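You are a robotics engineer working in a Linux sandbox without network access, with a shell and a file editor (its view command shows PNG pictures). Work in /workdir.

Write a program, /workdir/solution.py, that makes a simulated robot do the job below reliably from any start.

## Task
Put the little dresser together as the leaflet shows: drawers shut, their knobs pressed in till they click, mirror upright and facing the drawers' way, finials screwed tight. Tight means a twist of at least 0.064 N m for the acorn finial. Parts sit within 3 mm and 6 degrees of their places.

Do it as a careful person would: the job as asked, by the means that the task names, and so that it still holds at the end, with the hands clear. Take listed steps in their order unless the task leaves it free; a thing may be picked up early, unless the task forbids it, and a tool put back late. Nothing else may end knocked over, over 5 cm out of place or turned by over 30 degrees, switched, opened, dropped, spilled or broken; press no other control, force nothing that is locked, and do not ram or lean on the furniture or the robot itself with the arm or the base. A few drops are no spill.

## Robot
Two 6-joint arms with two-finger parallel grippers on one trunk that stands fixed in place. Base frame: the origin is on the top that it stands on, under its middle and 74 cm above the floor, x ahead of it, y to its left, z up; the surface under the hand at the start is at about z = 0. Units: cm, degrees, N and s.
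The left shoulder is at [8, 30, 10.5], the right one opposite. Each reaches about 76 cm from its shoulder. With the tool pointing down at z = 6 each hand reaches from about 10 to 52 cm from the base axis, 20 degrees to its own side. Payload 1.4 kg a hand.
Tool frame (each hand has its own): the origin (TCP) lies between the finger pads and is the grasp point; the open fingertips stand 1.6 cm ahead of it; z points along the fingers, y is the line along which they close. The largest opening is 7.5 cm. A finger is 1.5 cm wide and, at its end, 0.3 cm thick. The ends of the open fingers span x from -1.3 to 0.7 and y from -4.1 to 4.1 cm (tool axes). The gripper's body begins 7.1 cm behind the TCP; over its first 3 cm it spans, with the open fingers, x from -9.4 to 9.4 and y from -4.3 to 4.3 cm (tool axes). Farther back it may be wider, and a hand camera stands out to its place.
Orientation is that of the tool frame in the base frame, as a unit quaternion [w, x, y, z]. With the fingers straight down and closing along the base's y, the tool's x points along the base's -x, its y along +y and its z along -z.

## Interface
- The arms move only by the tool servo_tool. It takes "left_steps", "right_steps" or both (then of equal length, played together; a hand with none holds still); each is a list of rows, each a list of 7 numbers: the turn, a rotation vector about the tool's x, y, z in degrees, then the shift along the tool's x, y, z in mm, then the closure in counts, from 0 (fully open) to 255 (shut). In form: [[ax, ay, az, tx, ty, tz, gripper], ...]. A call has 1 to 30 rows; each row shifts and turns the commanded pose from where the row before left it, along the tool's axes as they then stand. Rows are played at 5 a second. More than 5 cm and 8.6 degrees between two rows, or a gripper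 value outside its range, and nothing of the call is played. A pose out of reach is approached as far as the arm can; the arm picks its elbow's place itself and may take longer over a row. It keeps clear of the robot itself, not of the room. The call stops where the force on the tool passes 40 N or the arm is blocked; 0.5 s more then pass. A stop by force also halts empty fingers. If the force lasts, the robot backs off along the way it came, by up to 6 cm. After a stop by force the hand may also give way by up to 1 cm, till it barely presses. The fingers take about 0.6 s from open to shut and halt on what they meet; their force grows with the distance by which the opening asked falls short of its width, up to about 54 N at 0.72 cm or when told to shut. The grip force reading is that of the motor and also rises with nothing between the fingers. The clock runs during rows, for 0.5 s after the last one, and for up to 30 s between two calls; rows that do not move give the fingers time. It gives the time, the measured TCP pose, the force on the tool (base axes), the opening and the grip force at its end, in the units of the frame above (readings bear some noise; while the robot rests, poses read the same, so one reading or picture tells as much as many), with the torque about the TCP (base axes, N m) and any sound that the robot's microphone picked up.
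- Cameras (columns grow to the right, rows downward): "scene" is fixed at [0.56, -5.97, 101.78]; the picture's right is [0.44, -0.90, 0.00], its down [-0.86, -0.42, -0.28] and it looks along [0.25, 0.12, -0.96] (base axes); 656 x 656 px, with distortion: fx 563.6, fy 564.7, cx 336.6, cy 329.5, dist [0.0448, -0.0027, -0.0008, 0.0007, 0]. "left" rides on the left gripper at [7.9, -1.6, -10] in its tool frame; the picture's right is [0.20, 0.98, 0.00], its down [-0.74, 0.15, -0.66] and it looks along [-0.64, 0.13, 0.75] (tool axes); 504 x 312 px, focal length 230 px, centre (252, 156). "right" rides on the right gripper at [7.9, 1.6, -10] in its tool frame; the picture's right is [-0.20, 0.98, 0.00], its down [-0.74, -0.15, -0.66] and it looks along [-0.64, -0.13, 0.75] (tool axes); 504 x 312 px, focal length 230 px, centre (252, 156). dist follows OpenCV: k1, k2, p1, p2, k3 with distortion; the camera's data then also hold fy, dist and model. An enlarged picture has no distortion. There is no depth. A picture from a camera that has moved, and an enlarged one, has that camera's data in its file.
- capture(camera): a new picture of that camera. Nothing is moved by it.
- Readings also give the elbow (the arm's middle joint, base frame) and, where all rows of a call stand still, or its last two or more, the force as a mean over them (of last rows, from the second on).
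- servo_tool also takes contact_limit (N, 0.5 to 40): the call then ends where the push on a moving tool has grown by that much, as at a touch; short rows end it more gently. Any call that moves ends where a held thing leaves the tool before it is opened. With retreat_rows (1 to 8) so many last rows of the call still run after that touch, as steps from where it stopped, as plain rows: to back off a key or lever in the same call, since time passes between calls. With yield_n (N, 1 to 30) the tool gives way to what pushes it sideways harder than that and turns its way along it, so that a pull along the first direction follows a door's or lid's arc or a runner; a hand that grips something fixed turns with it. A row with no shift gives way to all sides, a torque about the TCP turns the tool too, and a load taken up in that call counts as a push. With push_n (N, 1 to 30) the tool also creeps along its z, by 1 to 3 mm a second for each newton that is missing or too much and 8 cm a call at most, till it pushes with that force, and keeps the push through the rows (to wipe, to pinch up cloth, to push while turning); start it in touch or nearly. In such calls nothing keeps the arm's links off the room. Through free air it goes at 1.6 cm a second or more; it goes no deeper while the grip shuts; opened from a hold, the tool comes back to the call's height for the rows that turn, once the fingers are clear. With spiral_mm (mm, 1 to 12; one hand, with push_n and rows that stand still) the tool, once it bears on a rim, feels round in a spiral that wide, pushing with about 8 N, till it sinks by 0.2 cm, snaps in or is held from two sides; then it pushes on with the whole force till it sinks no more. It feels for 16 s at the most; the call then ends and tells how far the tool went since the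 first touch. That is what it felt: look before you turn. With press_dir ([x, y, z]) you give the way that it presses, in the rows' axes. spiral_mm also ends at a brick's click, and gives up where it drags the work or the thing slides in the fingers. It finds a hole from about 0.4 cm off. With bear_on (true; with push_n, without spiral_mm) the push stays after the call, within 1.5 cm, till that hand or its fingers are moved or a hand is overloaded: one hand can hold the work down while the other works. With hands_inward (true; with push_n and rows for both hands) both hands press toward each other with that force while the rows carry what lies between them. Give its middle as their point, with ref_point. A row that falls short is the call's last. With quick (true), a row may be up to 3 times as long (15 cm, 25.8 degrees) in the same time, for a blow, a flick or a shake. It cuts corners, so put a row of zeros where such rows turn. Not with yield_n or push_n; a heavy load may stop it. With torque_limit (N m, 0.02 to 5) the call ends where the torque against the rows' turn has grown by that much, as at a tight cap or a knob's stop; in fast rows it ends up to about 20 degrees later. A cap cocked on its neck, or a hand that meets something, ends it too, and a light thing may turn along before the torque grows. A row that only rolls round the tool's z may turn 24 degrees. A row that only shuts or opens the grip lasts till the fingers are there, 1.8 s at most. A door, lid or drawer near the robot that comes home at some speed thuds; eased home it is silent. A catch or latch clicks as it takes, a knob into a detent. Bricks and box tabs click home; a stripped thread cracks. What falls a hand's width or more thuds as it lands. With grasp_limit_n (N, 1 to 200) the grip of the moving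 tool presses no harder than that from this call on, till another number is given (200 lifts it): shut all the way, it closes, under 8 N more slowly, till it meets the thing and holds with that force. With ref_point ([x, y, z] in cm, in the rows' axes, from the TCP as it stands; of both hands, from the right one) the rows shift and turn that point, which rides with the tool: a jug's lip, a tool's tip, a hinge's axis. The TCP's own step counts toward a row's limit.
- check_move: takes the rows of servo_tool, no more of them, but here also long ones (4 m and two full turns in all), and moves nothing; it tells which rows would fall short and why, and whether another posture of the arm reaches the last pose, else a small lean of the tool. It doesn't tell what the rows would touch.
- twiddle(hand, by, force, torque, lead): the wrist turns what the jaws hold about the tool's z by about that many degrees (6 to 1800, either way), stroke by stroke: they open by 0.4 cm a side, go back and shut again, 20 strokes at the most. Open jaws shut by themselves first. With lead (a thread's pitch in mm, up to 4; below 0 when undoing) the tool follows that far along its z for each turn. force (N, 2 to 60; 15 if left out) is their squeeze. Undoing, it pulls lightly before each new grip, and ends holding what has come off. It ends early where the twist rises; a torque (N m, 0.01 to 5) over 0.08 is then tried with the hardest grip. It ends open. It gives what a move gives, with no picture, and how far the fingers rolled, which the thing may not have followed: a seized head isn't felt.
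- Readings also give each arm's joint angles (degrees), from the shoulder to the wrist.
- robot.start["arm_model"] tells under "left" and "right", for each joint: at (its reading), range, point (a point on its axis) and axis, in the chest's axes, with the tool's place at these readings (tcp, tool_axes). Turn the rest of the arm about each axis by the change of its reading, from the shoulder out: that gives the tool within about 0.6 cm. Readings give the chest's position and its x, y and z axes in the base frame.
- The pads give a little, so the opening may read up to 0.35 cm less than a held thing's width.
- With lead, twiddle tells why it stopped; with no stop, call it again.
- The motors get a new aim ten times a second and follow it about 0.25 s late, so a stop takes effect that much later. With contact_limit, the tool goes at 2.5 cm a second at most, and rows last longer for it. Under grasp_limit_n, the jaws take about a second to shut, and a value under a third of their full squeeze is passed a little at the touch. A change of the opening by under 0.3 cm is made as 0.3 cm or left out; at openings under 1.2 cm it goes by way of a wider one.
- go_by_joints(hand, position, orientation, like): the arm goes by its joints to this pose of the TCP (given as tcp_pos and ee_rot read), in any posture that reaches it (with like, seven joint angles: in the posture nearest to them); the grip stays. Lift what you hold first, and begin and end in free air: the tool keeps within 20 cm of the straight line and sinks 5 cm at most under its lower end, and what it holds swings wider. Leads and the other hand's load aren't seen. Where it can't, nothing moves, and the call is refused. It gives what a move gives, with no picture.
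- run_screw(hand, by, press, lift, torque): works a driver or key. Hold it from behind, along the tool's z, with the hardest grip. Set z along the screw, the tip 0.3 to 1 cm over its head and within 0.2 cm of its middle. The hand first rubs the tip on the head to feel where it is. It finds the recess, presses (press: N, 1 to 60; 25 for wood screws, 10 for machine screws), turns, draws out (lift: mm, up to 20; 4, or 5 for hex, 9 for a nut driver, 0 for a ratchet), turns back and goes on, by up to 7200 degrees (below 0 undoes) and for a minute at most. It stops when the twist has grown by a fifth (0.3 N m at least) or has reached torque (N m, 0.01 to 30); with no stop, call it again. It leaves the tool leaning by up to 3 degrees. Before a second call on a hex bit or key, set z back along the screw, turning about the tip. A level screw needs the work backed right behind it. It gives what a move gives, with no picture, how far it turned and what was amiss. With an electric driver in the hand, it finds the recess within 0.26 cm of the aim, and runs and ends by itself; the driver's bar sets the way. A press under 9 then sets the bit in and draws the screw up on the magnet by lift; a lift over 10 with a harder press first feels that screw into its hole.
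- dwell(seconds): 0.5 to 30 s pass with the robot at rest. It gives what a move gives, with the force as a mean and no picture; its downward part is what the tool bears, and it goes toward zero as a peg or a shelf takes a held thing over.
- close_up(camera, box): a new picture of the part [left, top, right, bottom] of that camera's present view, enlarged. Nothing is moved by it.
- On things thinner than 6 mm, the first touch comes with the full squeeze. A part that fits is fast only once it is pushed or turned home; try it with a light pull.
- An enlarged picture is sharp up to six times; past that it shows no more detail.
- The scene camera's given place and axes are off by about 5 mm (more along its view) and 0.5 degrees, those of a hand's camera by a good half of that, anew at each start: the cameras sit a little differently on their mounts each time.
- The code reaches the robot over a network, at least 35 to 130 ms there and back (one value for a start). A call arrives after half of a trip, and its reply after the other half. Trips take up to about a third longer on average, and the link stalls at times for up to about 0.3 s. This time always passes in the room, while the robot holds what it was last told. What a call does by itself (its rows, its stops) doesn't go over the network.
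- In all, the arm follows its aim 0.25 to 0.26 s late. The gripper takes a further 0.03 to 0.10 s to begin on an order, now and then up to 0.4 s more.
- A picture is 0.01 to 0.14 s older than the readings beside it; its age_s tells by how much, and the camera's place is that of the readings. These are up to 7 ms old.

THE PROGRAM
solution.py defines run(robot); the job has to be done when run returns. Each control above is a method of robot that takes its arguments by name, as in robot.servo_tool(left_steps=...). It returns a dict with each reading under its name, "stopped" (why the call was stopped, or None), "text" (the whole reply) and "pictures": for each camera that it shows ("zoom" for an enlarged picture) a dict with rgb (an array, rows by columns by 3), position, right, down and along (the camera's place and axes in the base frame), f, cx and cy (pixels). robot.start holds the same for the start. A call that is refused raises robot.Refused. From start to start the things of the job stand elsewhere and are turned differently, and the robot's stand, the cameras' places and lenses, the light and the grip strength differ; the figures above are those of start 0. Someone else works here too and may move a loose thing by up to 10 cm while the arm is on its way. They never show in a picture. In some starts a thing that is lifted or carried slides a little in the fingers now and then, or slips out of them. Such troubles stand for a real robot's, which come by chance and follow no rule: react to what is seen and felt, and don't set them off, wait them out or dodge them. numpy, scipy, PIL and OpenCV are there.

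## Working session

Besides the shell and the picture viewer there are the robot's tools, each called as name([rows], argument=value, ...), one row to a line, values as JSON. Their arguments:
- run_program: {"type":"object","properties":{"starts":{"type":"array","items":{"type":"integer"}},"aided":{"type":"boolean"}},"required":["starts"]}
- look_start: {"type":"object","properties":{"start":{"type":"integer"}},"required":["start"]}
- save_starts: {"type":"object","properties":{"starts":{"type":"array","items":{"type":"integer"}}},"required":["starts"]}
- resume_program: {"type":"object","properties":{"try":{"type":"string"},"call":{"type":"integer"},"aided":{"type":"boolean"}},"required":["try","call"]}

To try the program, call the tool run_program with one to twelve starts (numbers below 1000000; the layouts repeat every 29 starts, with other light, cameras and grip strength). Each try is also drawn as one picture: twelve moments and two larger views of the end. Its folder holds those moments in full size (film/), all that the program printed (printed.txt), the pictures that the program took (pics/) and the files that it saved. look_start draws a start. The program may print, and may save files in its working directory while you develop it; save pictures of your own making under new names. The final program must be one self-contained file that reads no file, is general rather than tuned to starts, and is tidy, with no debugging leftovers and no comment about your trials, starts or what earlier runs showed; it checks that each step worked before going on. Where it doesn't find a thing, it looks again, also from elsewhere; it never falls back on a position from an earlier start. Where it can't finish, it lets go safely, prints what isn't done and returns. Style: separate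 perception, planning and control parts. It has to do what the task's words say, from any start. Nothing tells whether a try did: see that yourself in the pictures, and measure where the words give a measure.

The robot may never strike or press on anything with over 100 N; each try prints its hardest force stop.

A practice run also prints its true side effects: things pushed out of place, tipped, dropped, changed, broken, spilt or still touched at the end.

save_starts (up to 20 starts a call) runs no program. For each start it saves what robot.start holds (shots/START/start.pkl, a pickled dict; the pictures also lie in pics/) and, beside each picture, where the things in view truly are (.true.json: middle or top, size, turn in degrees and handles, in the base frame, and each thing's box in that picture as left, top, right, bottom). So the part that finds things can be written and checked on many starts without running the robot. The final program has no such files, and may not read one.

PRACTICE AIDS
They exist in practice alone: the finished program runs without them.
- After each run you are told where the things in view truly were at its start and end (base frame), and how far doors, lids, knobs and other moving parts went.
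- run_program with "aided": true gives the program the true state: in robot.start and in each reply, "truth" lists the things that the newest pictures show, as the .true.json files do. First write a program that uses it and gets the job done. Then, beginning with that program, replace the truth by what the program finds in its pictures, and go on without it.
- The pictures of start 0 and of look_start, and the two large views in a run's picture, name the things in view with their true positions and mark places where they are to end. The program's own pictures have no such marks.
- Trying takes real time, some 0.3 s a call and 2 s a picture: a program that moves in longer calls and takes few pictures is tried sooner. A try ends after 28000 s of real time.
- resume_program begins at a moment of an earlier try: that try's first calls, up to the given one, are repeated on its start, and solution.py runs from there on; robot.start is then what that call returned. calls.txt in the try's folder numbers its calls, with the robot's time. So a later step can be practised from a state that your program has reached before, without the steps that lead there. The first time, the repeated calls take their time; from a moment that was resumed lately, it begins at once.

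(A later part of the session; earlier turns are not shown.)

```bash
cd /workdir; cat src/35_bench.py
```

```text
class Part(Node):
    """A thing on the bench. It is unknown, lies loose, or rides with its holder, a hand or the dresser."""

    def __init__(self, kind):
        super().__init__(kind.name, shape=kind.shape)
        self.kind, self.known, self.play, self.pivot = kind, False, None, np.eye(4)

    @property
    def middle(self):
        return apply(self.pose, self.shape.middle)

    @property
    def corners(self):
        return apply(self.pose, self.shape.corners)

    def surroundings(self, room):
        """The corners of a box round it, with some room to spare."""
        corners = self.corners
        return np.array(list(itertools.product(*zip(corners.min(0) - room, corners.max(0) + room))))

    def angle_to(self, frame):
        return angle_between(self.pose[:3, 2], frame[:3, 2]) if self.kind.turned else distance(self.pose, frame)[1]

    def lay(self, frame):
        """Notes that it lies loose at about this pose."""
        self.parent, self.local, self.known, self.play = None, frame.copy(), True, None
        self.loosen()

    def ride(self, parent, frame, play, pivot=np.eye(4)):
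        """Notes that it sits in or on something, with some play (cm, degrees) about a frame given in its own."""
        self.parent, self.known, self.play, self.pivot = parent, True, play, pivot
        self.place(frame)
        self.loosen()

    def loosen(self, scale=1.0):
        """Allows for the ways in which it can lie otherwise than thought."""
        if self.play:
            self.doubt(*(scale * np.array(spread) for spread in self.play), self.pose @ self.pivot)
        elif self.kind.turned:
            along = unit(self.pose[:3, 2] * (1, 1, 0) + (1e-3, 0, 0))
            self.doubt((0.3 * scale, 0.3 * scale, 0.12), (0, 4 * scale, 5 * scale),
                       pose(self.middle, np.c_[along, np.cross(EZ, along), EZ]))
        else:
            self.doubt((0.25 * scale, 0.25 * scale, 0.01), (0.05, 0.05, 1.2 * scale), pose(self.middle))


class Bench:
    """What is known of the board and the parts, and the looking that keeps it up to date."""

    def __init__(self, link):
        self.link, self.start = link, link.robot.start['pictures']
        self.overhead = Node('scene camera', camera_pose(self.start['scene']))
        self.board, self.chest = Part(BOARD), Part(CHEST)
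        self.kit = [Part(kind) for kind, *_ in KIT]
        self.drawers, self.knobs, (self.rail,), self.posts, (self.mirror,) = (
            [part for part in self.kit if part.kind is kind] for kind in (DRAWER, KNOB, RAIL, POST, MIRROR))
        self.finials = [Part(FINIAL), Part(FINIAL)]
        self.parts = [self.board, self.chest] + self.kit + self.finials

    def known(self):
        return [part for part in self.parts if part.known]

    def loose(self):
        """The known parts that lie about or in their holders."""
        return [part for part in self.known()[1:] if part.parent in (None, self.board)]

    def scene(self):
        return self.known() + [hand.node for hand in self.link.hands]

    def support(self, points):
        """Height of the board or the table under points."""
        local = apply(inverse(self.board.pose), points)
        return BOARD_TOP * ((np.abs(local[..., 0]) < 36) & (np.abs(local[..., 1]) < 15))

    def resting(self, part):
        """The pose in which a part comes to lie when it is let go where it is."""
        frame = part.pose
        if part.kind.turned:
            attitude = min(part.kind.attitudes, key=lambda other: abs(other[2, 2] - frame[2, 2]))
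            yaw = np.degrees(np.arctan2(frame[0, 2], -frame[1, 2]))
        else:
            attitude = max(part.kind.attitudes, key=lambda other: other[2, :3] @ frame[2, :3])
            yaw = yaw_of(frame[:3, :3] @ attitude[:3, :3].T)
        return flat(*part.middle[:2], self.support(part.middle), yaw) @ attitude

    def holders(self, part):
        """The pose and the play in each holder that suits a part and has no other in it."""
        homes = [(self.board.pose @ home, play) for kind, home, *play in KIT if kind is part.kind]
        return [(frame, play) for frame, play in homes
                if all(distance(other.pose, frame)[0] > 2 for other in self.known() if other is not part)]

    def lodge(self, part):
        """Tells whether a loose part lies in a holder, and if so notes that."""
        for frame, play in self.holders(part):
            if norm((apply(frame, part.shape.middle) - part.middle)[:2]) < 1.6 and part.angle_to(frame) < 20:
                part.ride(self.board, frame, play)
                return True
        return False

    def view(self, hand=None, box=None, picture=None):
        """A picture from a hand or, with none, from the scene camera."""
        picture = picture or self.link.picture(hand.side if hand else 'scene', box)
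        screens = [other.spheres()[0] + (0, 0, 0, 0.4) for other in self.link.hands if other is not hand]
        return View(picture, hand.camera if hand else self.overhead, np.vstack(screens))

    def close_view(self, hand, points, least=130):
        """An enlarged picture round some points, or None if they are not in the camera's field."""
        wide = View(self.start[hand.side if hand else 'scene'], hand.camera if hand else self.overhead)
        pixels, depths = wide.project(np.asarray(points))
        pixels = pixels[(depths > 3) & wide.inside(pixels, -30)]
        if not len(pixels):
            return None
        size = wide.size * np.clip(max((np.ptp(pixels, axis=0) + 30) / wide.size), least / wide.size[0], 1)
        corner = np.clip((pixels.min(0) + pixels.max(0) - size) / 2, 0, wide.size - size)
        return self.view(hand, np.r_[corner, corner + size])

    def overhead_views(self, depth=(-22, 18)):
        """Enlarged pictures from the scene camera of both halves of the board, or of another strip along it."""
        halves = [apply(self.board.pose, list(itertools.product(xs, depth, (0, 10)))) for xs in ((-42, 2), (-2, 42))]
        return [view for view in (self.close_view(None, points) for points in halves) if view]

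    def all_views(self):
        return [self.view(hand) for hand in self.link.hands] + self.overhead_views()

    def fitted(self, part, views, doubt):
        """Fits one part alone to some views, and returns the fit."""
        part.loosen(doubt)
        fit, pairs = Fit([part], self.scene()), [(view, part) for view in views if self._may_show(view, part)]
        fit.hunt(pairs)
        fit.refine(pairs)
        return fit

    def try_leans(self, part, views):
        """Tries a part in its slot upright and leaning to either side, and keeps the pose that shows best."""
        results = []
        for (home, _), lean in itertools.product(self.holders(part), (0, 16, -16)):
            part.place(home @ shift(y=lean / 70) @ turn(EX, lean))
            results.append((self.fitted(part, views, 2).evidence()[0] - 0.03 * bool(lean), part.pose))
        if results:
            part.place(max(results, key=lambda result: result[0])[1])

    def follow_load(self, hand):
        """Looks whether a hand's load has slid down in the fingers, and if so notes how it sits now. Returns how far it slid."""
        part, views, results = hand.load, [self.view(hand)], []
        held, down = part.pose, unit(hand.pose[:3, 1] * hand.pose[2, 1] - EZ)
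        for slide in np.arange(0, 3.3, 0.4):
            part.place(pose(slide * down) @ held)
            share, count = self.fitted(part, views, 1.5).evidence()
            results.append((share * (count >= 20) - 0.1 * (slide > 0), part.pose))
            if results[0][0] > 0.65:
                break
        share, frame = max(results, key=lambda result: result[0])
        slid = apply(frame @ inverse(held), hand.pose[:3, 3]) - hand.pose[:3, 3]
        if share < 0.48 or norm(slid) < 0.45:
            frame, slid = held, np.zeros(3)
        part.ride(hand.node, frame, part.play, inverse(frame) @ hand.pose)
        return norm(slid)

    def follow_board(self):
        """Looks from above whether the board has been pushed. If so, what lies on it is taken to have gone along."""
        board, before, corners = self.board, self.board.pose, self.board.corners
        lying = [part for part in self.loose() if part.parent is None and self.support(part.middle)]
        fit = self.fitted(board, self.overhead_views(), 5)
        if fit.evidence()[0] < 0.5 or np.abs(board.corners - corners).max() < 0.7:
            return fit.undo()
        for part in lying:
            part.lay(board.pose @ inverse(before) @ part.pose)

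    def measure(self, views, subjects=(), least=0.33):
        """Fits the cameras' carriers and the subjects to some views. If the first subject is held, the second is its base.

        Returns the subjects that were recognised, by at least some share of their outline."""
        hands = [hand for hand in self.link.hands if any(view.camera is hand.camera for view in views)]
        carriers = [hand.node for hand in hands] + [self.overhead] * any(view.camera is self.overhead for view in views)
        parts = list(subjects) + [part for part in (self.board, self.chest) if part.known and part not in subjects]
        widened = False
        while True:
            pairs = [(view, part) for view in views for part in parts if self._may_show(view, part)]
            fit = Fit(carriers + [part for part in subjects if part in parts], self.scene())
            for carrier in carriers:
                fit.hunt([(view, part) for view, part in pairs if carrier in view.camera.chain()
                          and carrier not in part.chain()], [carrier])
            for part in fit.free[len(carriers):]:
                fit.hunt([(view, shown) for view, shown in pairs if part in shown.chain()], [part])
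            fit.refine(pairs)
            for hand in hands:
                if len(hands) > 1 and len(subjects) > 1 and hand.load is subjects[0]:
                    self._triangulate(fit, pairs, hand, subjects[1])
            evidence = {part: fit.evidence(part) for part in parts}
            absent = [part for part, (share, count) in evidence.items() if count and share < (least if part in subjects else 0.33)]
            faint = [part for part, (_, count) in evidence.items() if part in subjects and 0 < count < 20]
            if not absent + faint:
                break
            fit.undo()
            if widened or not absent:
                parts = [part for part in parts if part not in absent + faint]
            else:
                widened = True
                for hand in hands:
                    hand.distrust()
        for hand in hands:
            hand.learn(fit.cov_of(hand.node))
        self.last_fit = fit
        return [part for part in subjects if part in parts and evidence[part][1]]

    def _triangulate(self, fit, pairs, holder, base):
        """Mends a fit where one hand's camera does not see a held part, or the base that it goes into, as the fit has it.

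        A camera tells depth poorly, so the holding hand is sought along the line of sight of the one that agrees."""
        part, watcher = holder.load, holder.other
        sights = [[(view, shown) for view, shown in pairs if view.camera is hand.camera and shown is subject]
                  for hand, subject in ((watcher, base), (watcher, part), (holder, base), (holder, part))]

        def shares():
            found = [fit.evidence(sight[0][1], [view for view, _ in sight]) if sight else (0, 0) for sight in sights]
            return np.array([share if count >= 30 else np.nan for share, count in found])

        remedies = ((0.45, [(watcher, sights[0], None), (holder, sights[1], holder.camera)]),
                    (0.55, [(holder, sights[1], holder.camera)]),
                    (0.5, [(holder, sights[2], watcher.camera)]))
        for index, (least, hunts) in enumerate(remedies):
            before, frames = shares(), [node.local for node in fit.free]
            if before[index] < least:
                for hunt in hunts:
                    self._seek(*hunt)
                fit.refine(sum(sights, []), (3.0,))
                fit.refine(pairs)
                if np.nansum(shares() - before) <= 0:
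                    for node, frame in zip(fit.free, frames):
                        node.local = frame
                    fit.refine(pairs, (1.8,))

    def _seek(self, hand, pairs, eye):
        """Hunts for a hand farther afield: along the line from an eye to its load or, with no eye, to all sides."""
        cov = hand.node.cov
        ways = unit(hand.load.middle - eye.pose[:3, 3])[None] @ hand.pose[:3, :3] if eye else np.eye(3)
        hand.node.cov = cov + block_diag(0.4 ** 2 * ways.T @ ways + 0.1 ** 2 * np.eye(3), np.zeros((3, 3)))
        Fit([hand.node], self.scene()).hunt(pairs)
        hand.node.cov = cov

    def missing(self, parts):
        """Those of some parts that new pictures from all cameras should show where they were, but do not."""
        views, missed = self.all_views(), []
        self.measure(views)
        for part in parts:
            fit = self.fitted(part, views, 1.5)
            share, count = fit.evidence()
            fit.undo()
            if count >= 15 and share < 0.42:
                missed.append(part)
        return missed

    @staticmethod
    def _may_show(view, part):
        pixel, depth = view.project(part.middle)
        return depth > -part.shape.radius and (depth < 2 * part.shape.radius
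                                               or view.inside(pixel, -1.5 * part.shape.radius * view.focal[0] / depth))

    def calibrate(self, hand, view):
        """Finds how a hand's camera sits on its mount, from the edges of the fingers."""
        size, view.size = view.size, np.minimum(view.size, (view.size[0], 225))
        fit = Fit([hand.camera], [hand.node])
        fit.hunt([(view, hand.node)])
        fit.refine([(view, hand.node)])
        view.size = size
        if fit.evidence()[0] < 0.35:
            fit.undo()

    def find_board(self):
        """Finds the board with the kit in its holders, and the hands' true places beside it, in the first pictures."""
        solids = list(BOARD.shape.solids)
        for kind, home, *_ in KIT:
            solids += [Solid(*np.split(apply(home, solid.corners), 2), solid.material) for solid in kind.shape.solids]
        views = [self.view(hand, picture=self.start[hand.side]) for hand in self.link.hands]
        overhead = self.view(picture=self.start['scene'])
        for hand, view in zip(self.link.hands, views):
            self.calibrate(hand, view)
        maps = [ColourMap(view, [hand.node for hand in self.link.hands]) for view in [overhead] + views]
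        spots = np.stack(np.meshgrid(np.arange(24, 41, 0.8), np.arange(-8, 13, 0.8), 0), -1).reshape(-1, 3)
        guesses = likely_poses(maps, Shape(solids), CORK, [turn(EZ, yaw) for yaw in range(-104, -75, 2)], spots, 45, 1)
        if not guesses:
            raise Trouble('the board was not found')
        self.board.lay(guesses[0][1])
        for part, (_, home, cm, degrees) in zip(self.kit, KIT):
            part.ride(self.board, self.board.pose @ home, (cm, degrees))
        for finial in self.finials:
            finial.place(self.board.pose @ shift(25, -8, BOARD_TOP))
        self.board.loosen(3)
        self.overhead.doubt(0.3, 0.3)
        fit = Fit([self.board, self.overhead], self.scene())
        pairs = [(overhead, part) for part in self.known()]
        fit.hunt(pairs, [self.board])
        fit.refine(pairs)
        self.overhead.doubt(0.1, 0.1)
        for view in views:
            self.measure([view], [part for part in self.kit if part.shape.radius > 4])
        return [overhead] + views

    def find(self, part, views, centre, radius, shunned=()):
        """Searches some views for a part that lies loose within a radius of a point, but not at some shunned points."""
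        kind, part.known, was = part.kind, False, (part.parent, part.local)
        maps = [ColourMap(view, self.scene()) for view in views]
        step = float(np.clip(kind.shape.radius / 8, 0.35, 1.0))
        spots = np.stack(np.meshgrid(*[np.arange(-radius, radius, step)] * 2, 0), -1).reshape(-1, 3)
        spots = spots[np.linalg.norm(spots, axis=1) < radius] + (centre[0], centre[1], 0)
        for point in [*shunned, *(other.middle for other in self.known() if other.kind is kind)]:
            spots = spots[np.linalg.norm((spots - point)[:, :2], axis=1) > 2.0]
        spots[:, 2] = self.support(spots)
        probes = apply(kind.attitudes[0], kind.shape.middle)[2] * EZ + np.array([0 * EX] + [6 * EX, -6 * EX, 6 * EY, -6 * EY] * (kind is CHEST))
        votes = [m.vote(spots + probe, kind.colour) for m in maps for probe in probes]
        if kind is not MIRROR:
            spots = spots[np.max([chance * usable for chance, usable in votes], 0) > 0.4]
        attitudes, best = kind.headings(30 if kind.turned else 10), (0.58 if kind.turned else 0.42, None)
        for colours, frame in likely_poses(maps, kind.shape, kind.colour, attitudes, spots, 9 if kind.turned else 16):
            part.lay(frame)
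            share, count = self.fitted(part, views, 2.5).evidence()
            if count >= 10 and share + 0.15 * min(colours - 0.4, 0.4) > best[0]:
                best = share + 0.15 * min(colours - 0.4, 0.4), part.pose
        if best[1] is None:
            part.known, (part.parent, part.local) = False, was
        else:
            part.lay(best[1])
        self.last_score = best[0]
        return part.known

    def orient(self, part, views):
        """Tries a loose turned part in every attitude about its head, and keeps the one that explains the most edges.

        At the board's edge it may also lean with its head on the board. Returns the share of its outline that was found."""
        eye, head = views[-1].camera.pose[:3, 3], apply(part.pose, part.kind.head)
        pairs, results = [(view, part) for view in views], []
        grounds = np.unique(self.support(head + 1.6 * np.array([EX, -EX, EY, -EY])))
        frames = [shift(z=ground) @ attitude for ground in grounds for attitude in part.kind.headings(24)]
        frames += [shift(z=grounds[0]) @ turn(EZ, yaw) @ part.kind.lying(turn(EX, 58)) for yaw in range(0, 360, 24) if len(grounds) > 1]

        def tried(frame, doubt):
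            part.lay(frame)
            part.loosen(doubt)
            fit = Fit([part], self.scene())
            fit.refine(pairs, (5.0, 2.0))
            share, count = fit.evidence()
            return (share - 0.35) * count, share, part.pose

        for frame in frames:
            local = apply(frame, part.kind.head)
            spot = eye + (head - eye) * (local[2] - eye[2]) / min(head[2] - eye[2], -1)
            results.append(tried(shift(*(spot - local)[:2]) @ frame, 1.5))
        _, share, frame = max(results, key=lambda result: result[0])
        part.lay(frame)
        return share
```

```bash
cd /workdir; cat src/50_control.py; cat dev/harness.py
```

```text
# ======================================================================================================
# Control: moving soft arms exactly
# ======================================================================================================


class Trouble(Exception):
    """A step did not work."""


class Barred(Trouble):
    """There is no free way for an arm."""


class Blocked(Trouble):
    """The robot has cut a move short."""


class Guarded(Blocked):
    """The robot has cut a move short to keep clear of itself."""


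class Offsets:
    """How far the true joint angles lie from their readings, in a state of posture, travel and push.

    A Gaussian process with shares for the joints' zeros, the arm's footing, bending, play and give under load."""

    ZEROS, BENDING, PLAY, GIVE = np.array([1.5, 1.5, 1.5, 1.5, 1.5, 2.0]), 0.33, 0.13, 0.07
    FOOTING = np.r_[0.65, 0.65, 0.5, np.radians([0.5, 0.5, 0.5])]

    def __init__(self, kinematics):
        self.kinematics, self.samples, self.rest = kinematics, [], np.zeros(6)

    def state(self, joints, travel, push):
        """Rows of joint values: the three given, then what each error of the footing amounts to."""
        lever = pose(self.kinematics.points[0] - self.kinematics.forward(joints)[:3, 3])
        footing = np.linalg.lstsq(self.kinematics.jacobian(joints), twist_matrix(lever) * self.FOOTING, rcond=1e-3)[0]
        return np.vstack([joints, travel, push, footing.T])

    def _kernel(self, a, b):
        apart = a[:, None, :3] - b[None, :, :3]
        near = np.exp(-0.5 * np.sum((apart[:, :, 0] / (35, 30, 30, 35, 35, 70)) ** 2, 2))
        values = self.ZEROS ** 2 + self.BENDING ** 2 * near[..., None] + self.PLAY ** 2 * np.exp(-np.abs(apart[:, :, 1]) / 1.5)
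        values += self.GIVE ** 2 * a[:, None, 2] * b[None, :, 2] * np.exp(-np.abs(apart[:, :, 2]) / 6)
        blocks = np.einsum('abi,ij->aibj', values, np.eye(6)) + np.einsum('aki,bkj->aibj', a[:, 3:], b[:, 3:])
        return blocks.reshape(6 * len(a), 6 * len(b))

    def predict(self, state):
        mean, prior = self.rest - self.GIVE * state[2], self._kernel(state[None], state[None])
        if not self.samples:
            return mean, prior
        cross = self._kernel(state[None], self.states)
        return mean + cross @ self.weights, prior - cross @ self.precision @ cross.T

    def at(self, tools):
        """The shares of the zeros and the footing, at true poses of the tool."""
        if not self.samples:
            return np.zeros(np.shape(tools)[:-2] + (6,))
        weights, solve = self.weights.reshape(-1, 6), self.kinematics.solve
        error = self.FOOTING * np.einsum('bkj,bj->k', self.states[:, 3:], weights)
        undoing = turn_about(self.kinematics.points[0], error[3:], -np.degrees(norm(error[3:]))) @ pose(-error[:3])
        footing = np.nan_to_num(wrap(solve(tools) - solve(undoing @ tools)))
        return self.rest + self.ZEROS ** 2 * weights.sum(0) + np.clip(footing, -12, 12)

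    def learn(self, state, before, after):
        """Keeps what a picture added, given the mean and covariance before and after it."""
        (mean, cov), (new_mean, new_cov) = before, after
        information = np.linalg.inv(new_cov) - np.linalg.inv(cov)
        pull = np.linalg.solve(new_cov, new_mean) - np.linalg.solve(cov, mean) + information @ (self.GIVE * state[2])
        fading = np.linalg.inv(np.eye(6) + information * 0.03 ** 2)
        information, pull = fading @ information, fading @ pull
        if self.samples and norm(self.samples[-1][0][:3] - state[:3]) < 0.3:
            _, earlier, earlier_pull = self.samples.pop()
            information, pull = information + earlier, pull + earlier_pull
        self.samples.append((state, information, pull))
        if len(self.samples) > 30:
            postures = np.array([sample[0][0] for sample in self.samples])
            self.samples.pop(int(np.argmin([np.abs(postures[i + 1:] - postures[i]).max(1).min() for i in range(26)])))
        if self._weigh() > 50 and len(self.samples) <= 8:
            self.samples, self.rest = self.samples[-1:], np.zeros(6)
            self._weigh()
        self.rest = self.rest + new_mean - self.predict(state)[0]

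    def _weigh(self):
        """Solves for the weights of the samples. Returns how badly the last one agrees with the others (chi square)."""
        self.states, information = np.array([s[0] for s in self.samples]), block_diag(*[s[1] for s in self.samples])
        gain = np.linalg.inv(np.eye(len(information)) + information @ self._kernel(self.states, self.states))
        self.weights, self.precision = gain @ np.concatenate([s[2] for s in self.samples]), gain @ information
        return self.weights[-6:] @ np.linalg.lstsq(self.precision[-6:, -6:], self.weights[-6:], rcond=1e-6)[0]


class Leads:
    """How far a command has to run ahead of each joint: its sag, and its friction in the way that it moves."""

    def __init__(self):
        self.values = np.c_[np.zeros(6), (0.4, 0.75, 0.9, 1.0, 0.8, 0.85)]
        self.cov = np.tile(np.diag([0.5 ** 2, 0.2 ** 2]), (6, 1, 1))

    @property
    def friction(self):
        return self.values[:, 1]

    def lead(self, ways):
        return self.values[:, 0] + self.friction * ways

    def unsettle(self, degrees):
        self.cov[:, 0, 0] += degrees ** 2

    def learn(self, joint, way, lead):
        row = np.array([1.0, way])
        gain = self.cov[joint] @ row / (row @ self.cov[joint] @ row + 0.15 ** 2)
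        self.values[joint] += gain * np.clip(lead - row @ self.values[joint], -1.5, 1.5)
        self.cov[joint] -= np.outer(gain, row @ self.cov[joint]) - np.diag([0.05 ** 2, 0.02 ** 2])


class Link:
    """The robot's calls. Every reply brings both hands up to date."""

    def __init__(self, robot):
        self.robot, self.sounds = robot, []
        self.left, self.right = self.hands = [Hand(self, side, robot.start) for side in ('left', 'right')]

    def call(self, name, **arguments):
        try:
            reply = getattr(self.robot, name)(**arguments)
        except self.robot.Refused as refusal:
            raise Trouble(f'{name} was refused: {refusal}') from refusal
        for hand in self.hands:
            hand.read(reply)
        self.sounds += re.findall(r'\w+', str(reply.get('heard') or '').lower())
        return reply

    def heard(self, *words):
        return any(word in self.sounds for word in words)

    def picture(self, camera, box=None):
        if box is None:
            return self.call('capture', camera=camera)['pictures'][camera]
        return self.call('close_up', camera=camera, box=[float(side) for side in box])['pictures']['zoom']

    def play(self, commands, **options):
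        """Plays lists of commanded postures, one for each hand that moves."""
        aims = {hand: hand.aims(postures) for hand, postures in commands.items()}
        count = max(len(poses) for poses in aims.values())
        for start in range(0, count - 1, 30):
            chunks = {hand: (poses + poses[-1:] * count)[start:min(start + 31, count)] for hand, poses in aims.items()}
            reply = self.call('servo_tool', **{hand.side + '_steps': hand.rows(poses) for hand, poses in chunks.items()}, **options)
            short = re.search(r'row (\d+): ([^;]*); short by ([\d.]+) cm and ([\d.]+) deg', str(reply.get('text', '')))
            for hand, poses in chunks.items():
                hand.command = poses[-1]
                hand.locate()
                if reply.get('stopped'):
                    hand.aim_anew(hand.kinematics.forward(hand.joints))
                elif short and 'meet' in short[2]:
                    ends = poses[int(short[1]) - 1:int(short[1]) + 1]
                    missing = np.max(np.array(short.groups()[2:], float) / np.maximum(distance(*ends), 1e-3))
                    hand.aim_anew(blend(*ends, 1 - min(missing, 1)))
                elif short:
                    hand.aim_anew(hand.command if np.abs(hand.push).max() < 5 else hand.kinematics.forward(hand.joints))
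            if reply.get('stopped'):
                raise Blocked(f'a move was stopped: {reply["stopped"]}')
            if short and ('meet' in short[2] or float(short[3]) > 1):
                raise Guarded(f'a move was cut short: {short[2]}')


class Hand:
    """One arm. Postures and poses that it is given are true ones; it allows for its offsets, sag and friction."""

    def __init__(self, link, side, start):
        self.link, self.side = link, side
        self.kinematics = Kinematics(start['arm_model'][side], np.array(start['chest position']))
        self.offsets, self.leads, self.travel, self.closure = Offsets(self.kinematics), Leads(), np.zeros(6), 0
        self.joints = self.kinematics.from_readings(start[side + '_joint angles'])
        self.node, self.gap, self.load = Node(side + ' hand'), None, None
        self.command, self.bracing, self.bent = self.kinematics.forward(self.joints), None, np.zeros(6)
        self.read(start)
        self.camera = Node(side + ' camera', inverse(self.command) @ camera_pose(start['pictures'][side]), parent=self.node)
        self.camera.doubt(0.2, 0.3)
        self.body = Body(self.kinematics, self.camera.local[1, 3])

    @property
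    def other(self):
        return self.link.right if self is self.link.left else self.link.left

    @property
    def pose(self):
        return self.node.pose

    @property
    def posture(self):
        return self.joints + self.offset

    def read(self, reply):
        if self.side + '_joint angles' not in reply:
            return
        joints = self.kinematics.from_readings(reply[self.side + '_joint angles'])
        gap = float(reply[self.side + '_finger_gap'])
        if gap != self.gap:
            self.gap, self.node.shape = gap, finger_shape(gap)
        self.travel = self.travel + np.abs(joints - self.joints)
        self.joints = joints
        self.locate()

    @property
    def push(self):
        """By how much each joint's command leads beyond what friction explains."""
        lead = np.nan_to_num(self.kinematics.solve(self.command) - self.joints - self.leads.lead(0))
        return lead - np.clip(lead, -self.leads.friction, self.leads.friction)

    @property
    def held_back(self):
        """Whether the tool trails its command by more than it does in free air."""
        lag = self.kinematics.jacobian(self.posture) @ self.push
        return np.abs(self.push).max() > 3.5 and (norm(lag[:3]) > 2.0 or norm(lag[3:]) > np.radians(3.5))

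    @property
    def state(self):
        return self.offsets.state(self.joints, self.travel, self.push)

    def locate(self):
        self.offset, self.offset_cov = self.offsets.predict(self.state)
        self.node.local = self.kinematics.forward(self.posture)
        jacobian = self._tool_jacobian()
        self.node.cov = jacobian @ self.offset_cov @ jacobian.T

    def distrust(self):
        """Widens the doubt about its pose, until the next reading."""
        self.offset_cov, self.node.cov = 6 * self.offset_cov, 6 * self.node.cov

    def _tool_jacobian(self):
        axes = self.pose[:3, :3].T
        return block_diag(axes, axes) @ self.kinematics.jacobian(self.posture)

    def learn(self, cov):
        """Takes in the pose that a fit has given the hand's node."""
        back = np.linalg.inv(self._tool_jacobian())
        step = wrap(self.kinematics.solve(self.pose) - self.posture)
        if not np.abs(step).max() < 15:
            step = back @ difference(self.kinematics.forward(self.posture), self.pose)
        self.offsets.learn(self.state, (self.offset, self.offset_cov), (self.offset + step, back @ cov @ back.T))
        self.locate()

    def reach(self, tool):
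        """The posture for a pose of the tool, or the nearest that the joints allow; likewise for a list of poses."""
        tools = np.reshape(tool, (-1, 4, 4))
        return self.kinematics.nearest(tools, self.offsets.at(tools)).reshape(np.shape(tool)[:-2] + (6,))

    def slack(self, tools):
        """Degrees left to the nearest joint limit at some poses of the tool."""
        joints = self.kinematics.solve(tools)
        return np.fmin(self.kinematics.slack(joints - self.offsets.at(tools)), joints[..., 2] - ELBOW_RANGE[0] + 2)

    def spheres(self):
        """The arm with the gripper's body, and the fingers."""
        arm, gripper, fingers, _ = self.body.spheres(self.posture[None], self.gap)
        return np.vstack([arm[0], gripper[0]]), fingers[0]

    def as_read(self):
        """The spheres that the robot guards: where it takes the arm to be, and where that is commanded."""
        postures = np.array([self.joints] + [self.kinematics.solve(self.command)] * bool(self.push.any()))
        return self.body.guarded(postures, self.gap).reshape(-1, 4)

    def bulk(self):
        """Spheres that fill all of it, with its load."""
        arm, fingers = self.spheres()
        load = moved_beads(self.load.pose[None], self.load.kind.beads)[0, ::3] if self.load else np.zeros((0, 4))
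        return np.vstack([arm, fingers[::2], load])

    def aims(self, postures):
        """Commanded poses, from the present one through some postures, at most a row apart."""
        aims, stops = [self.command], self.kinematics.stops
        for goal in self.kinematics.forward(np.clip(np.atleast_2d(postures), stops[:, 0] + 0.3, stops[:, 1] - 0.3)):
            cm, degrees = distance(aims[-1], goal)
            aims += [blend(aims[-1], goal, share) for share in np.linspace(0, 1, int(max(cm / 4.8, degrees / 8.4)) + 2)[1:]]
        return aims

    def rows(self, aims):
        steps = [difference(a, b) for a, b in zip(aims, aims[1:])]
        return [np.r_[np.degrees(step[3:]), 10 * step[:3]].tolist() + [self.closure] for step in steps]

    def aim_anew(self, command):
        """Gives the command as a whole pose, for the robot has changed it on the way."""
        self.command = command
        self.locate()
        self.leads.unsettle(1.0)
        orientation = np.roll(Rotation.from_matrix(command[:3, :3]).as_quat(), 1)
        with contextlib.suppress(Trouble):
            self.link.call('go_by_joints', hand=self.side, position=command[:3, 3].tolist(), orientation=orientation.tolist())

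    def bending(self, force, point):
        """The lead of each joint that makes the tool press with a force at a point (base frame)."""
        return self.kinematics.bending(self.posture, force, apply(inverse(self.pose), point))[0]

    def commands(self, postures):
        """Commands that make the joints pass through true postures, and the way that each joint moves."""
        shares = np.linspace(0, 1, len(postures))[:, None]
        moved = np.abs(np.diff(np.vstack([self.posture, postures]), axis=0)).sum(0)
        offsets = self.offsets.at(self.kinematics.forward(postures)) + self.offset - self.offsets.at(self.pose)
        final = self.offsets.predict(self.offsets.state(postures[-1] - offsets[-1], self.travel + moved, self.push))[0]
        aims = postures - offsets - shares * (final - offsets[-1])
        padded = np.vstack([self.joints, aims, aims[-1]])
        ways = np.clip((padded[2:] - padded[:-2]) / 0.02, -1, 1) * (moved > 0.1)
        ways[-1] = ways[max(len(ways) - 2, 0)]
        staying = np.clip(self.kinematics.solve(self.command), *(self.joints + self.leads.lead(way) for way in (-0.6, 0.6)))
        return np.where(moved > 0.1, aims + self.leads.lead(ways), staying), ways

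    def follow(self, way, pace=1.0, free=True):
        """Goes along a list of postures. A move through free air also teaches the leads."""
        postures = paced(self.kinematics, np.vstack([self.posture, way]), pace)
        commands, ways = self.commands(postures)
        start, wanted, self.bent = self.joints, postures[-1] - self.posture, np.zeros(6)
        self.link.play({self: np.vstack([commands, commands[-1]])})
        if free and self.held_back:
            self.aim_anew(self.kinematics.forward(self.joints + self.leads.lead(0)))
            raise Blocked(f'something holds the {self.side} arm back')
        if free:
            self.leads.unsettle(min(0.4, 0.1 + 0.01 * norm(self.joints - start)))
            steady = np.all(ways[-4:] * ways[-1] > 0.5, 0) & (np.abs(wanted) > 0.1)
            for joint in np.flatnonzero(steady):
                self.leads.learn(joint, np.sign(ways[-1, joint]), commands[-1, joint] - self.joints[joint])

    def line(self, *tools):
        """Postures along straight lines through tool poses."""
        line = [self.pose]
        for tool in tools:
            cm, degrees = distance(line[-1], tool)
            line += [blend(line[-1], tool, share) for share in np.linspace(0, 1, int(max(cm, degrees / 4)) + 2)[1:]]
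        way = self.reach(line[1:])
        if not np.isfinite(way).all() or distance(self.kinematics.forward(way[-1]), tools[-1])[0] > 1.5:
            raise Trouble('a pose is out of reach')
        return way

    def glide(self, *tools, pace=0.25, free=True):
        self.follow(self.line(*tools), pace, free)

    def settle(self, tool, point=None, tolerance=0.08, tries=4):
        """Glides to a pose, and again while a point that rides with the tool (base frame, as it will lie) is off."""
        local = np.zeros(3) if point is None else apply(inverse(tool), point)
        for _ in range(tries):
            if norm(apply(self.pose, local) - apply(tool, local)) < tolerance and distance(self.pose, tool)[1] < 1.2:
                break
            self.glide(tool)

    def pressing(self, tool, force, point, sway=0.0, rows=8):
        """Commands that go to a pose while the push at a point grows to a force. Sway circles it sideways."""
        shares = np.linspace(0, 1, rows + 1)[1:]
        across = unit(np.cross(force, (0.8, 0.1, 0.6)))
        angles, radii = np.arange(rows) * np.radians(55), sway * np.minimum(np.minimum(3 * shares, 6 * (1 - shares)), 1)
        circle = radii[:, None] * (np.outer(np.cos(angles), across) + np.outer(np.sin(angles), np.cross(unit(force), across)))
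        tools = [pose(aside) @ blend(self.pose, tool, min(2 * share, 1)) for aside, share in zip(circle, shares)]
        before, self.bent = self.bent, self.bending(force, point)
        return self.commands(self.reach(tools))[0] + before + np.outer(shares, self.bent - before)

    def press(self, *arguments, **options):
        commands = self.pressing(*arguments, **options)
        self.link.play({self: np.vstack([commands, commands[-1]])})

    def easing(self):
        """Commands that take the push off every joint."""
        now, slack, self.bent = self.kinematics.solve(self.command), self.joints + self.leads.lead(0), np.zeros(6)
        return np.linspace(now, slack, int(np.abs(slack - now).max() / 2.5) + 3)[1:]

    def relax(self):
        self.link.play({self: self.easing()})

    def set_gap(self, gap, force=None):
        """Opens or shuts the fingers, pressing no harder than force."""
        self.closure = int(np.clip(round((1 - (gap + 0.04) / OPEN) * 255), 0, 255)) if gap > 0 else 255
        options = {} if force is None else {'grasp_limit_n': force}
        self.link.play({self: [self.kinematics.solve(self.command)] * 2}, **options)


# ---------------------------------------------------------------- development harness
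import json, sys, pickle, io, base64, time, traceback, zlib
np.set_printoptions(precision=2, suppress=True, linewidth=200)
KINDS = {k.name: k for k in (BOARD, CHEST, DRAWER, KNOB, RAIL, POST, MIRROR, FINIAL)}
DEV = dict(calls=0, pics=0, t=0.0, n=0, log=open('log.txt', 'w') if 'OFFLINE' not in globals() else None, cpu=time.process_time())
CLASSES = {c.__name__: c for c in list(globals().values()) if isinstance(c, type) and c.__module__ == Job.__module__}

def log(*a, show=False):
    s = '[%d %.0fs] ' % (DEV['calls'], DEV['t']) + ' '.join(str(x) for x in a)
    if DEV['log']: DEV['log'].write(s + '\n'); DEV['log'].flush()
    if show or DEV.get('verbose'): print(s)

def dumps(obj, job):
    ids = {id(job.link.robot): ('robot',), id(job.bench.start): ('start',)}
    for n, k in KINDS.items(): ids[id(k)] = ('kind', n); ids[id(k.shape)] = ('shape', n)
    for n, c in CLASSES.items(): ids[id(c)] = ('class', n)
    for h in job.link.hands: ids[id(h.node.shape)] = ('fingers', h.gap)
    class P(pickle.Pickler):
        def persistent_id(self, o): return ids.get(id(o))
    f = io.BytesIO(); P(f).dump(obj); return f.getvalue()

def loads(data, robot, start):
    class U(pickle.Unpickler):
        def persistent_load(self, p):
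            return {'robot': lambda: robot, 'start': lambda: start, 'kind': lambda: KINDS[p[1]], 'shape': lambda: KINDS[p[1]].shape,
                    'class': lambda: CLASSES[p[1]], 'fingers': lambda: finger_shape(p[1])}[p[0]]()
    return U(io.BytesIO(data)).load()

View.__getstate__ = lambda self: {k: v for k, v in self.__dict__.items() if k not in ('rgb', 'looks')}
View.__copy__ = lambda self: (lambda v: (v.__dict__.update(self.__dict__), v)[1])(View.__new__(View))
def around(cls, name):
    def deco(f):
        old = getattr(cls, name); setattr(cls, name, lambda self, *a, **k: f(old, self, *a, **k))
    return deco

@around(View, '__init__')
def _(old, self, picture, *a, **k):
    old(self, picture, *a, **k); self.meta = {k: v for k, v in picture.items() if k != 'rgb'}

@around(Link, 'call')
def _(old, self, name, **k):
    r = old(self, name, **k); DEV['calls'] += 1; DEV['t'] = r.get('t', DEV['t'])
    if name in ('capture', 'close_up'):
        DEV['pics'] += 1; key = k['camera'] if name == 'capture' else 'zoom'
        r['pictures'][key]['file'] = '%03d_%s' % (DEV['calls'], key)
        cv2.imwrite('p%s.png' % r['pictures'][key]['file'], np.ascontiguousarray(r['pictures'][key]['rgb'][..., ::-1]), [cv2.IMWRITE_PNG_COMPRESSION, 1])
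    else:
        DEV['reply'] = r
        extra = [l for l in str(r.get('text', '')).split('\n') if not l.startswith(('left_', 'right_', 't:', 'chest '))]
        extra = [l for l in extra if l.strip() and 'joints allow a turn' not in l and 'stops so far' not in l]
        if extra or r.get('stopped'): log('REPLY', extra, r.get('stopped'), [a for a in r if not a.startswith(('left', 'right', 'chest')) and a not in ('t', 'text', 'stopped', 'pictures')])
    if r.get('truth'):
        if DEV['log']:
            with open('truth.txt', 'a') as f: f.write(json.dumps([DEV['calls'], DEV['t'], [[t['name'], t['centre'], t.get('yaw'), t.get('tilt')] for t in r['truth']]]) + '\n')
        DEV['truth'] = r['truth']; now = [(t['centre'], t['tilt']) for t in r['truth'] if 'arched' in t['name']]
        if now and now != DEV.get('mirror') and now[0][0][2] > 18.3 and now[0][0][2] < 19: log('TRUE mirror', now)
        DEV['mirror'] = now or DEV.get('mirror')
    return r

@around(Bench, 'measure')
def _(old, self, views, subjects=(), *a):
    job = DEV['job']
    if DEV['log'] and DEV.get('dump', True):
        DEV['n'] += 1; open('m%04d.pkl' % DEV['calls'], 'wb').write(dumps((job, views, list(subjects)), job))
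    before = [n.pose for n in list(subjects) + [h.node for h in self.link.hands]]; t = time.process_time()
    r = old(self, views, subjects, *a); fit = self.last_fit
    log('  measure', len(views), ' '.join('%s ev %.2f/%d mv %.2f/%.1f' % (p.name, *fit.evidence(p), *distance(b, p.pose)) + ('' if p in r else ' ABSENT') for p, b in zip(subjects, before)),
        'hands', ' '.join('%.2f/%.1f' % distance(b, h.pose) for b, h in zip(before[-2:], self.link.hands)), 'cpu %.1f' % (time.process_time() - t))
    return r

@around(Hand, 'aims')
def _(old, self, postures):
    slack = self.kinematics.slack(np.atleast_2d(postures))
    if slack.min() < 2.5: log('  near limit', self.side, np.atleast_2d(postures)[slack.argmin()].round(1))
    return old(self, postures)

@around(Hand, 'aim_anew')
def _(old, self, command):
    b = self.push
    try: old(self, command)
    finally: log('  AIM ANEW', self.side, b, '->', self.push)

@around(Hand, 'glide')
def _(old, self, *tools, **k):
    q = self.posture; old(self, *tools, **k); goal = self.kinematics.solve(tools[-1])
    log('  glide', self.side, 'want', goal - q, 'left', goal - self.posture, 'err', tools[-1][:3, 3] - self.pose[:3, 3])

@around(Hand, 'press')
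def _(old, self, tool, force, point, *a, **k):
    local = apply(inverse(self.pose), point); old(self, tool, force, point, *a, **k)
    log('  press', self.side, force.round(1), a, 'moved', apply(self.pose, local) - point, 'turned', np.degrees(rotvec(self.pose @ inverse(tool))).round(1))

@around(Hand, 'set_gap')
def _(old, self, gap, force=None):
    old(self, gap, force); log('  gap', self.side, gap, force, '->', self.gap, DEV['reply'].get(self.side + '_grasp_force'))

@around(Worker, 'travel')
def _(old, self, hand, goal, *a, **k):
    t = time.process_time(); old(self, hand, goal, *a, **k)
    log(' travel', hand.side, 'to', hand.pose[:3, 3], 'q', goal.round(0), 'left', goal - hand.posture, 'cpu %.1f' % (time.process_time() - t))

@around(Worker, 'take')
def _(old, self, part, choice, *a, **k):
    tool = choice.start @ choice.grip.tool
    log('take', part.name, choice.hand.side, 'z', tool[:3, 2], 'x', tool[:3, 0], 'depth', apply(inverse(choice.grip.tool), choice.grip.point)[2].round(2), 'score %.2f' % choice.score)
    return old(self, part, choice, *a, **k)

@around(Worker, 'check')
def _(old, self, seat, *a, **k):
    try: return old(self, seat, *a, **k)
    finally: log(' check', seat.part.name, 'in %.2f tip %.2f' % (seat.depth - seat.short(), seat.depth - seat.short(seat.tip)), 'aside', seat.base.pose[:3, :3].T @ seat.aside(), 'turn', np.degrees(difference(seat.pose(), seat.part.pose)[3:]).round(1))

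def run(robot):
    if globals().get('RESUME'):
        job, first, DEV['t'], start = loads(zlib.decompress(base64.b64decode(RESUME)), robot, None)
        job.bench.start = {k: dict(v, rgb=np.zeros(v['shape'], np.uint8)) for k, v in start.items()}
        DEV['calls'] = RESUME_CALL
    else:
        job, first = Job(robot), 0
    DEV['job'] = job
    job.__dict__.setdefault('dropped', []); job.__dict__.setdefault('shutting', {}); job.__dict__.setdefault('seat', None); job.__dict__.setdefault('clicked', [])
    job.planner.__dict__.setdefault('failures', [])
    if globals().get('FIRST'): first = [n.replace(' ', '') for n, _ in job.steps()].index(FIRST)
    start = {k: dict({a: b for a, b in v.items() if a != 'rgb'}, shape=v['rgb'].shape) for k, v in job.bench.start.items()}
    for k, v in job.bench.start.items(): v['file'] = '000_' + k
    wall = time.time()
    for index, (name, step) in list(enumerate(job.steps()))[first:]:
        if DEV['log']: open('state_%s_%d.pkl' % (name.replace(' ', ''), DEV['calls']), 'wb').write(dumps((job, index, DEV['t'], start), job))
        log('==', name)
        try: job.attempt(name, step) if hasattr(job, 'attempt') else step()
        except Exception as e:
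            log('FAILED', name, repr(e), show=True); log(traceback.format_exc(), show=not isinstance(e, Trouble)); break
        if name.replace(' ', '') == globals().get('LAST'):
            if DEV['log']: open('state_end_%d.pkl' % DEV['calls'], 'wb').write(dumps((job, index + 1, DEV['t'], start), job))
            break
    log('end pics', DEV['pics'], 'cpu %.0f' % (time.process_time() - DEV['cpu']), 'wall %.0f' % (time.time() - wall), show=True)

@around(Bench, 'orient')
def _(old, self, part, views):
    b = part.pose; r = old(self, part, views); log(' orient', part.name, '%.2f' % r, part.middle, part.pose[:3, 2], 'was', b[:3, 2]); return r

@around(Bench, 'find')
def _(old, self, part, views, *a, **k):
    t = time.process_time(); r = old(self, part, views, *a, **k); log(' find', part.name, r, '%.2f' % self.last_score, part.middle, 'cpu %.1f' % (time.process_time() - t)); return r

def print(*a, _print=print, **k):
    s = ' '.join(str(x) for x in a)
    if sys.exc_info()[1] is not None and not s.startswith('['):
        tb = traceback.extract_tb(sys.exc_info()[2])
        log('TROUBLE', s, '<', ' '.join(f.name for f in tb if f.name not in ('_', '<lambda>', 'attempt')))
        if not isinstance(sys.exc_info()[1], Trouble): log(traceback.format_exc())
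        s = '[%d] %s' % (DEV['calls'], s[:110])
    _print(s, **k)

@around(Bench, 'missing')
def _(old, self, parts):
    shares, ev = [], Fit.evidence
    def spy(fit, node=None, *a):
        r = ev(fit, node, *a)
        if len(fit.free) == 1 and fit.free[0] in parts and node is None: shares.append('%s %.2f/%d' % (fit.free[0].name[:3], *r))
        return r
    Fit.evidence = spy; t = time.process_time()
    try: r = old(self, parts)
    finally: Fit.evidence = ev
    log(' review', ' '.join(shares), 'MISSING' if r else '', [p.name for p in r], 'cpu %.1f' % (time.process_time() - t)); return r

@around(Worker, 'stroke')
def _(old, self, hand, finial, swing, squeeze):
    r = old(self, hand, finial, swing, squeeze); log(' stroke', len(swing), squeeze, r and round(r, 3), 'short %.2f' % (finial.local[2, 3] - 14.45)); return r

@around(Job, 'mirror_lean')
def _(old, self):
    r = old(self); log(' lean %.1f' % r, [(t['centre'], t['tilt']) for t in DEV.get('truth') or [] if 'arched' in t['name']]); return r
```

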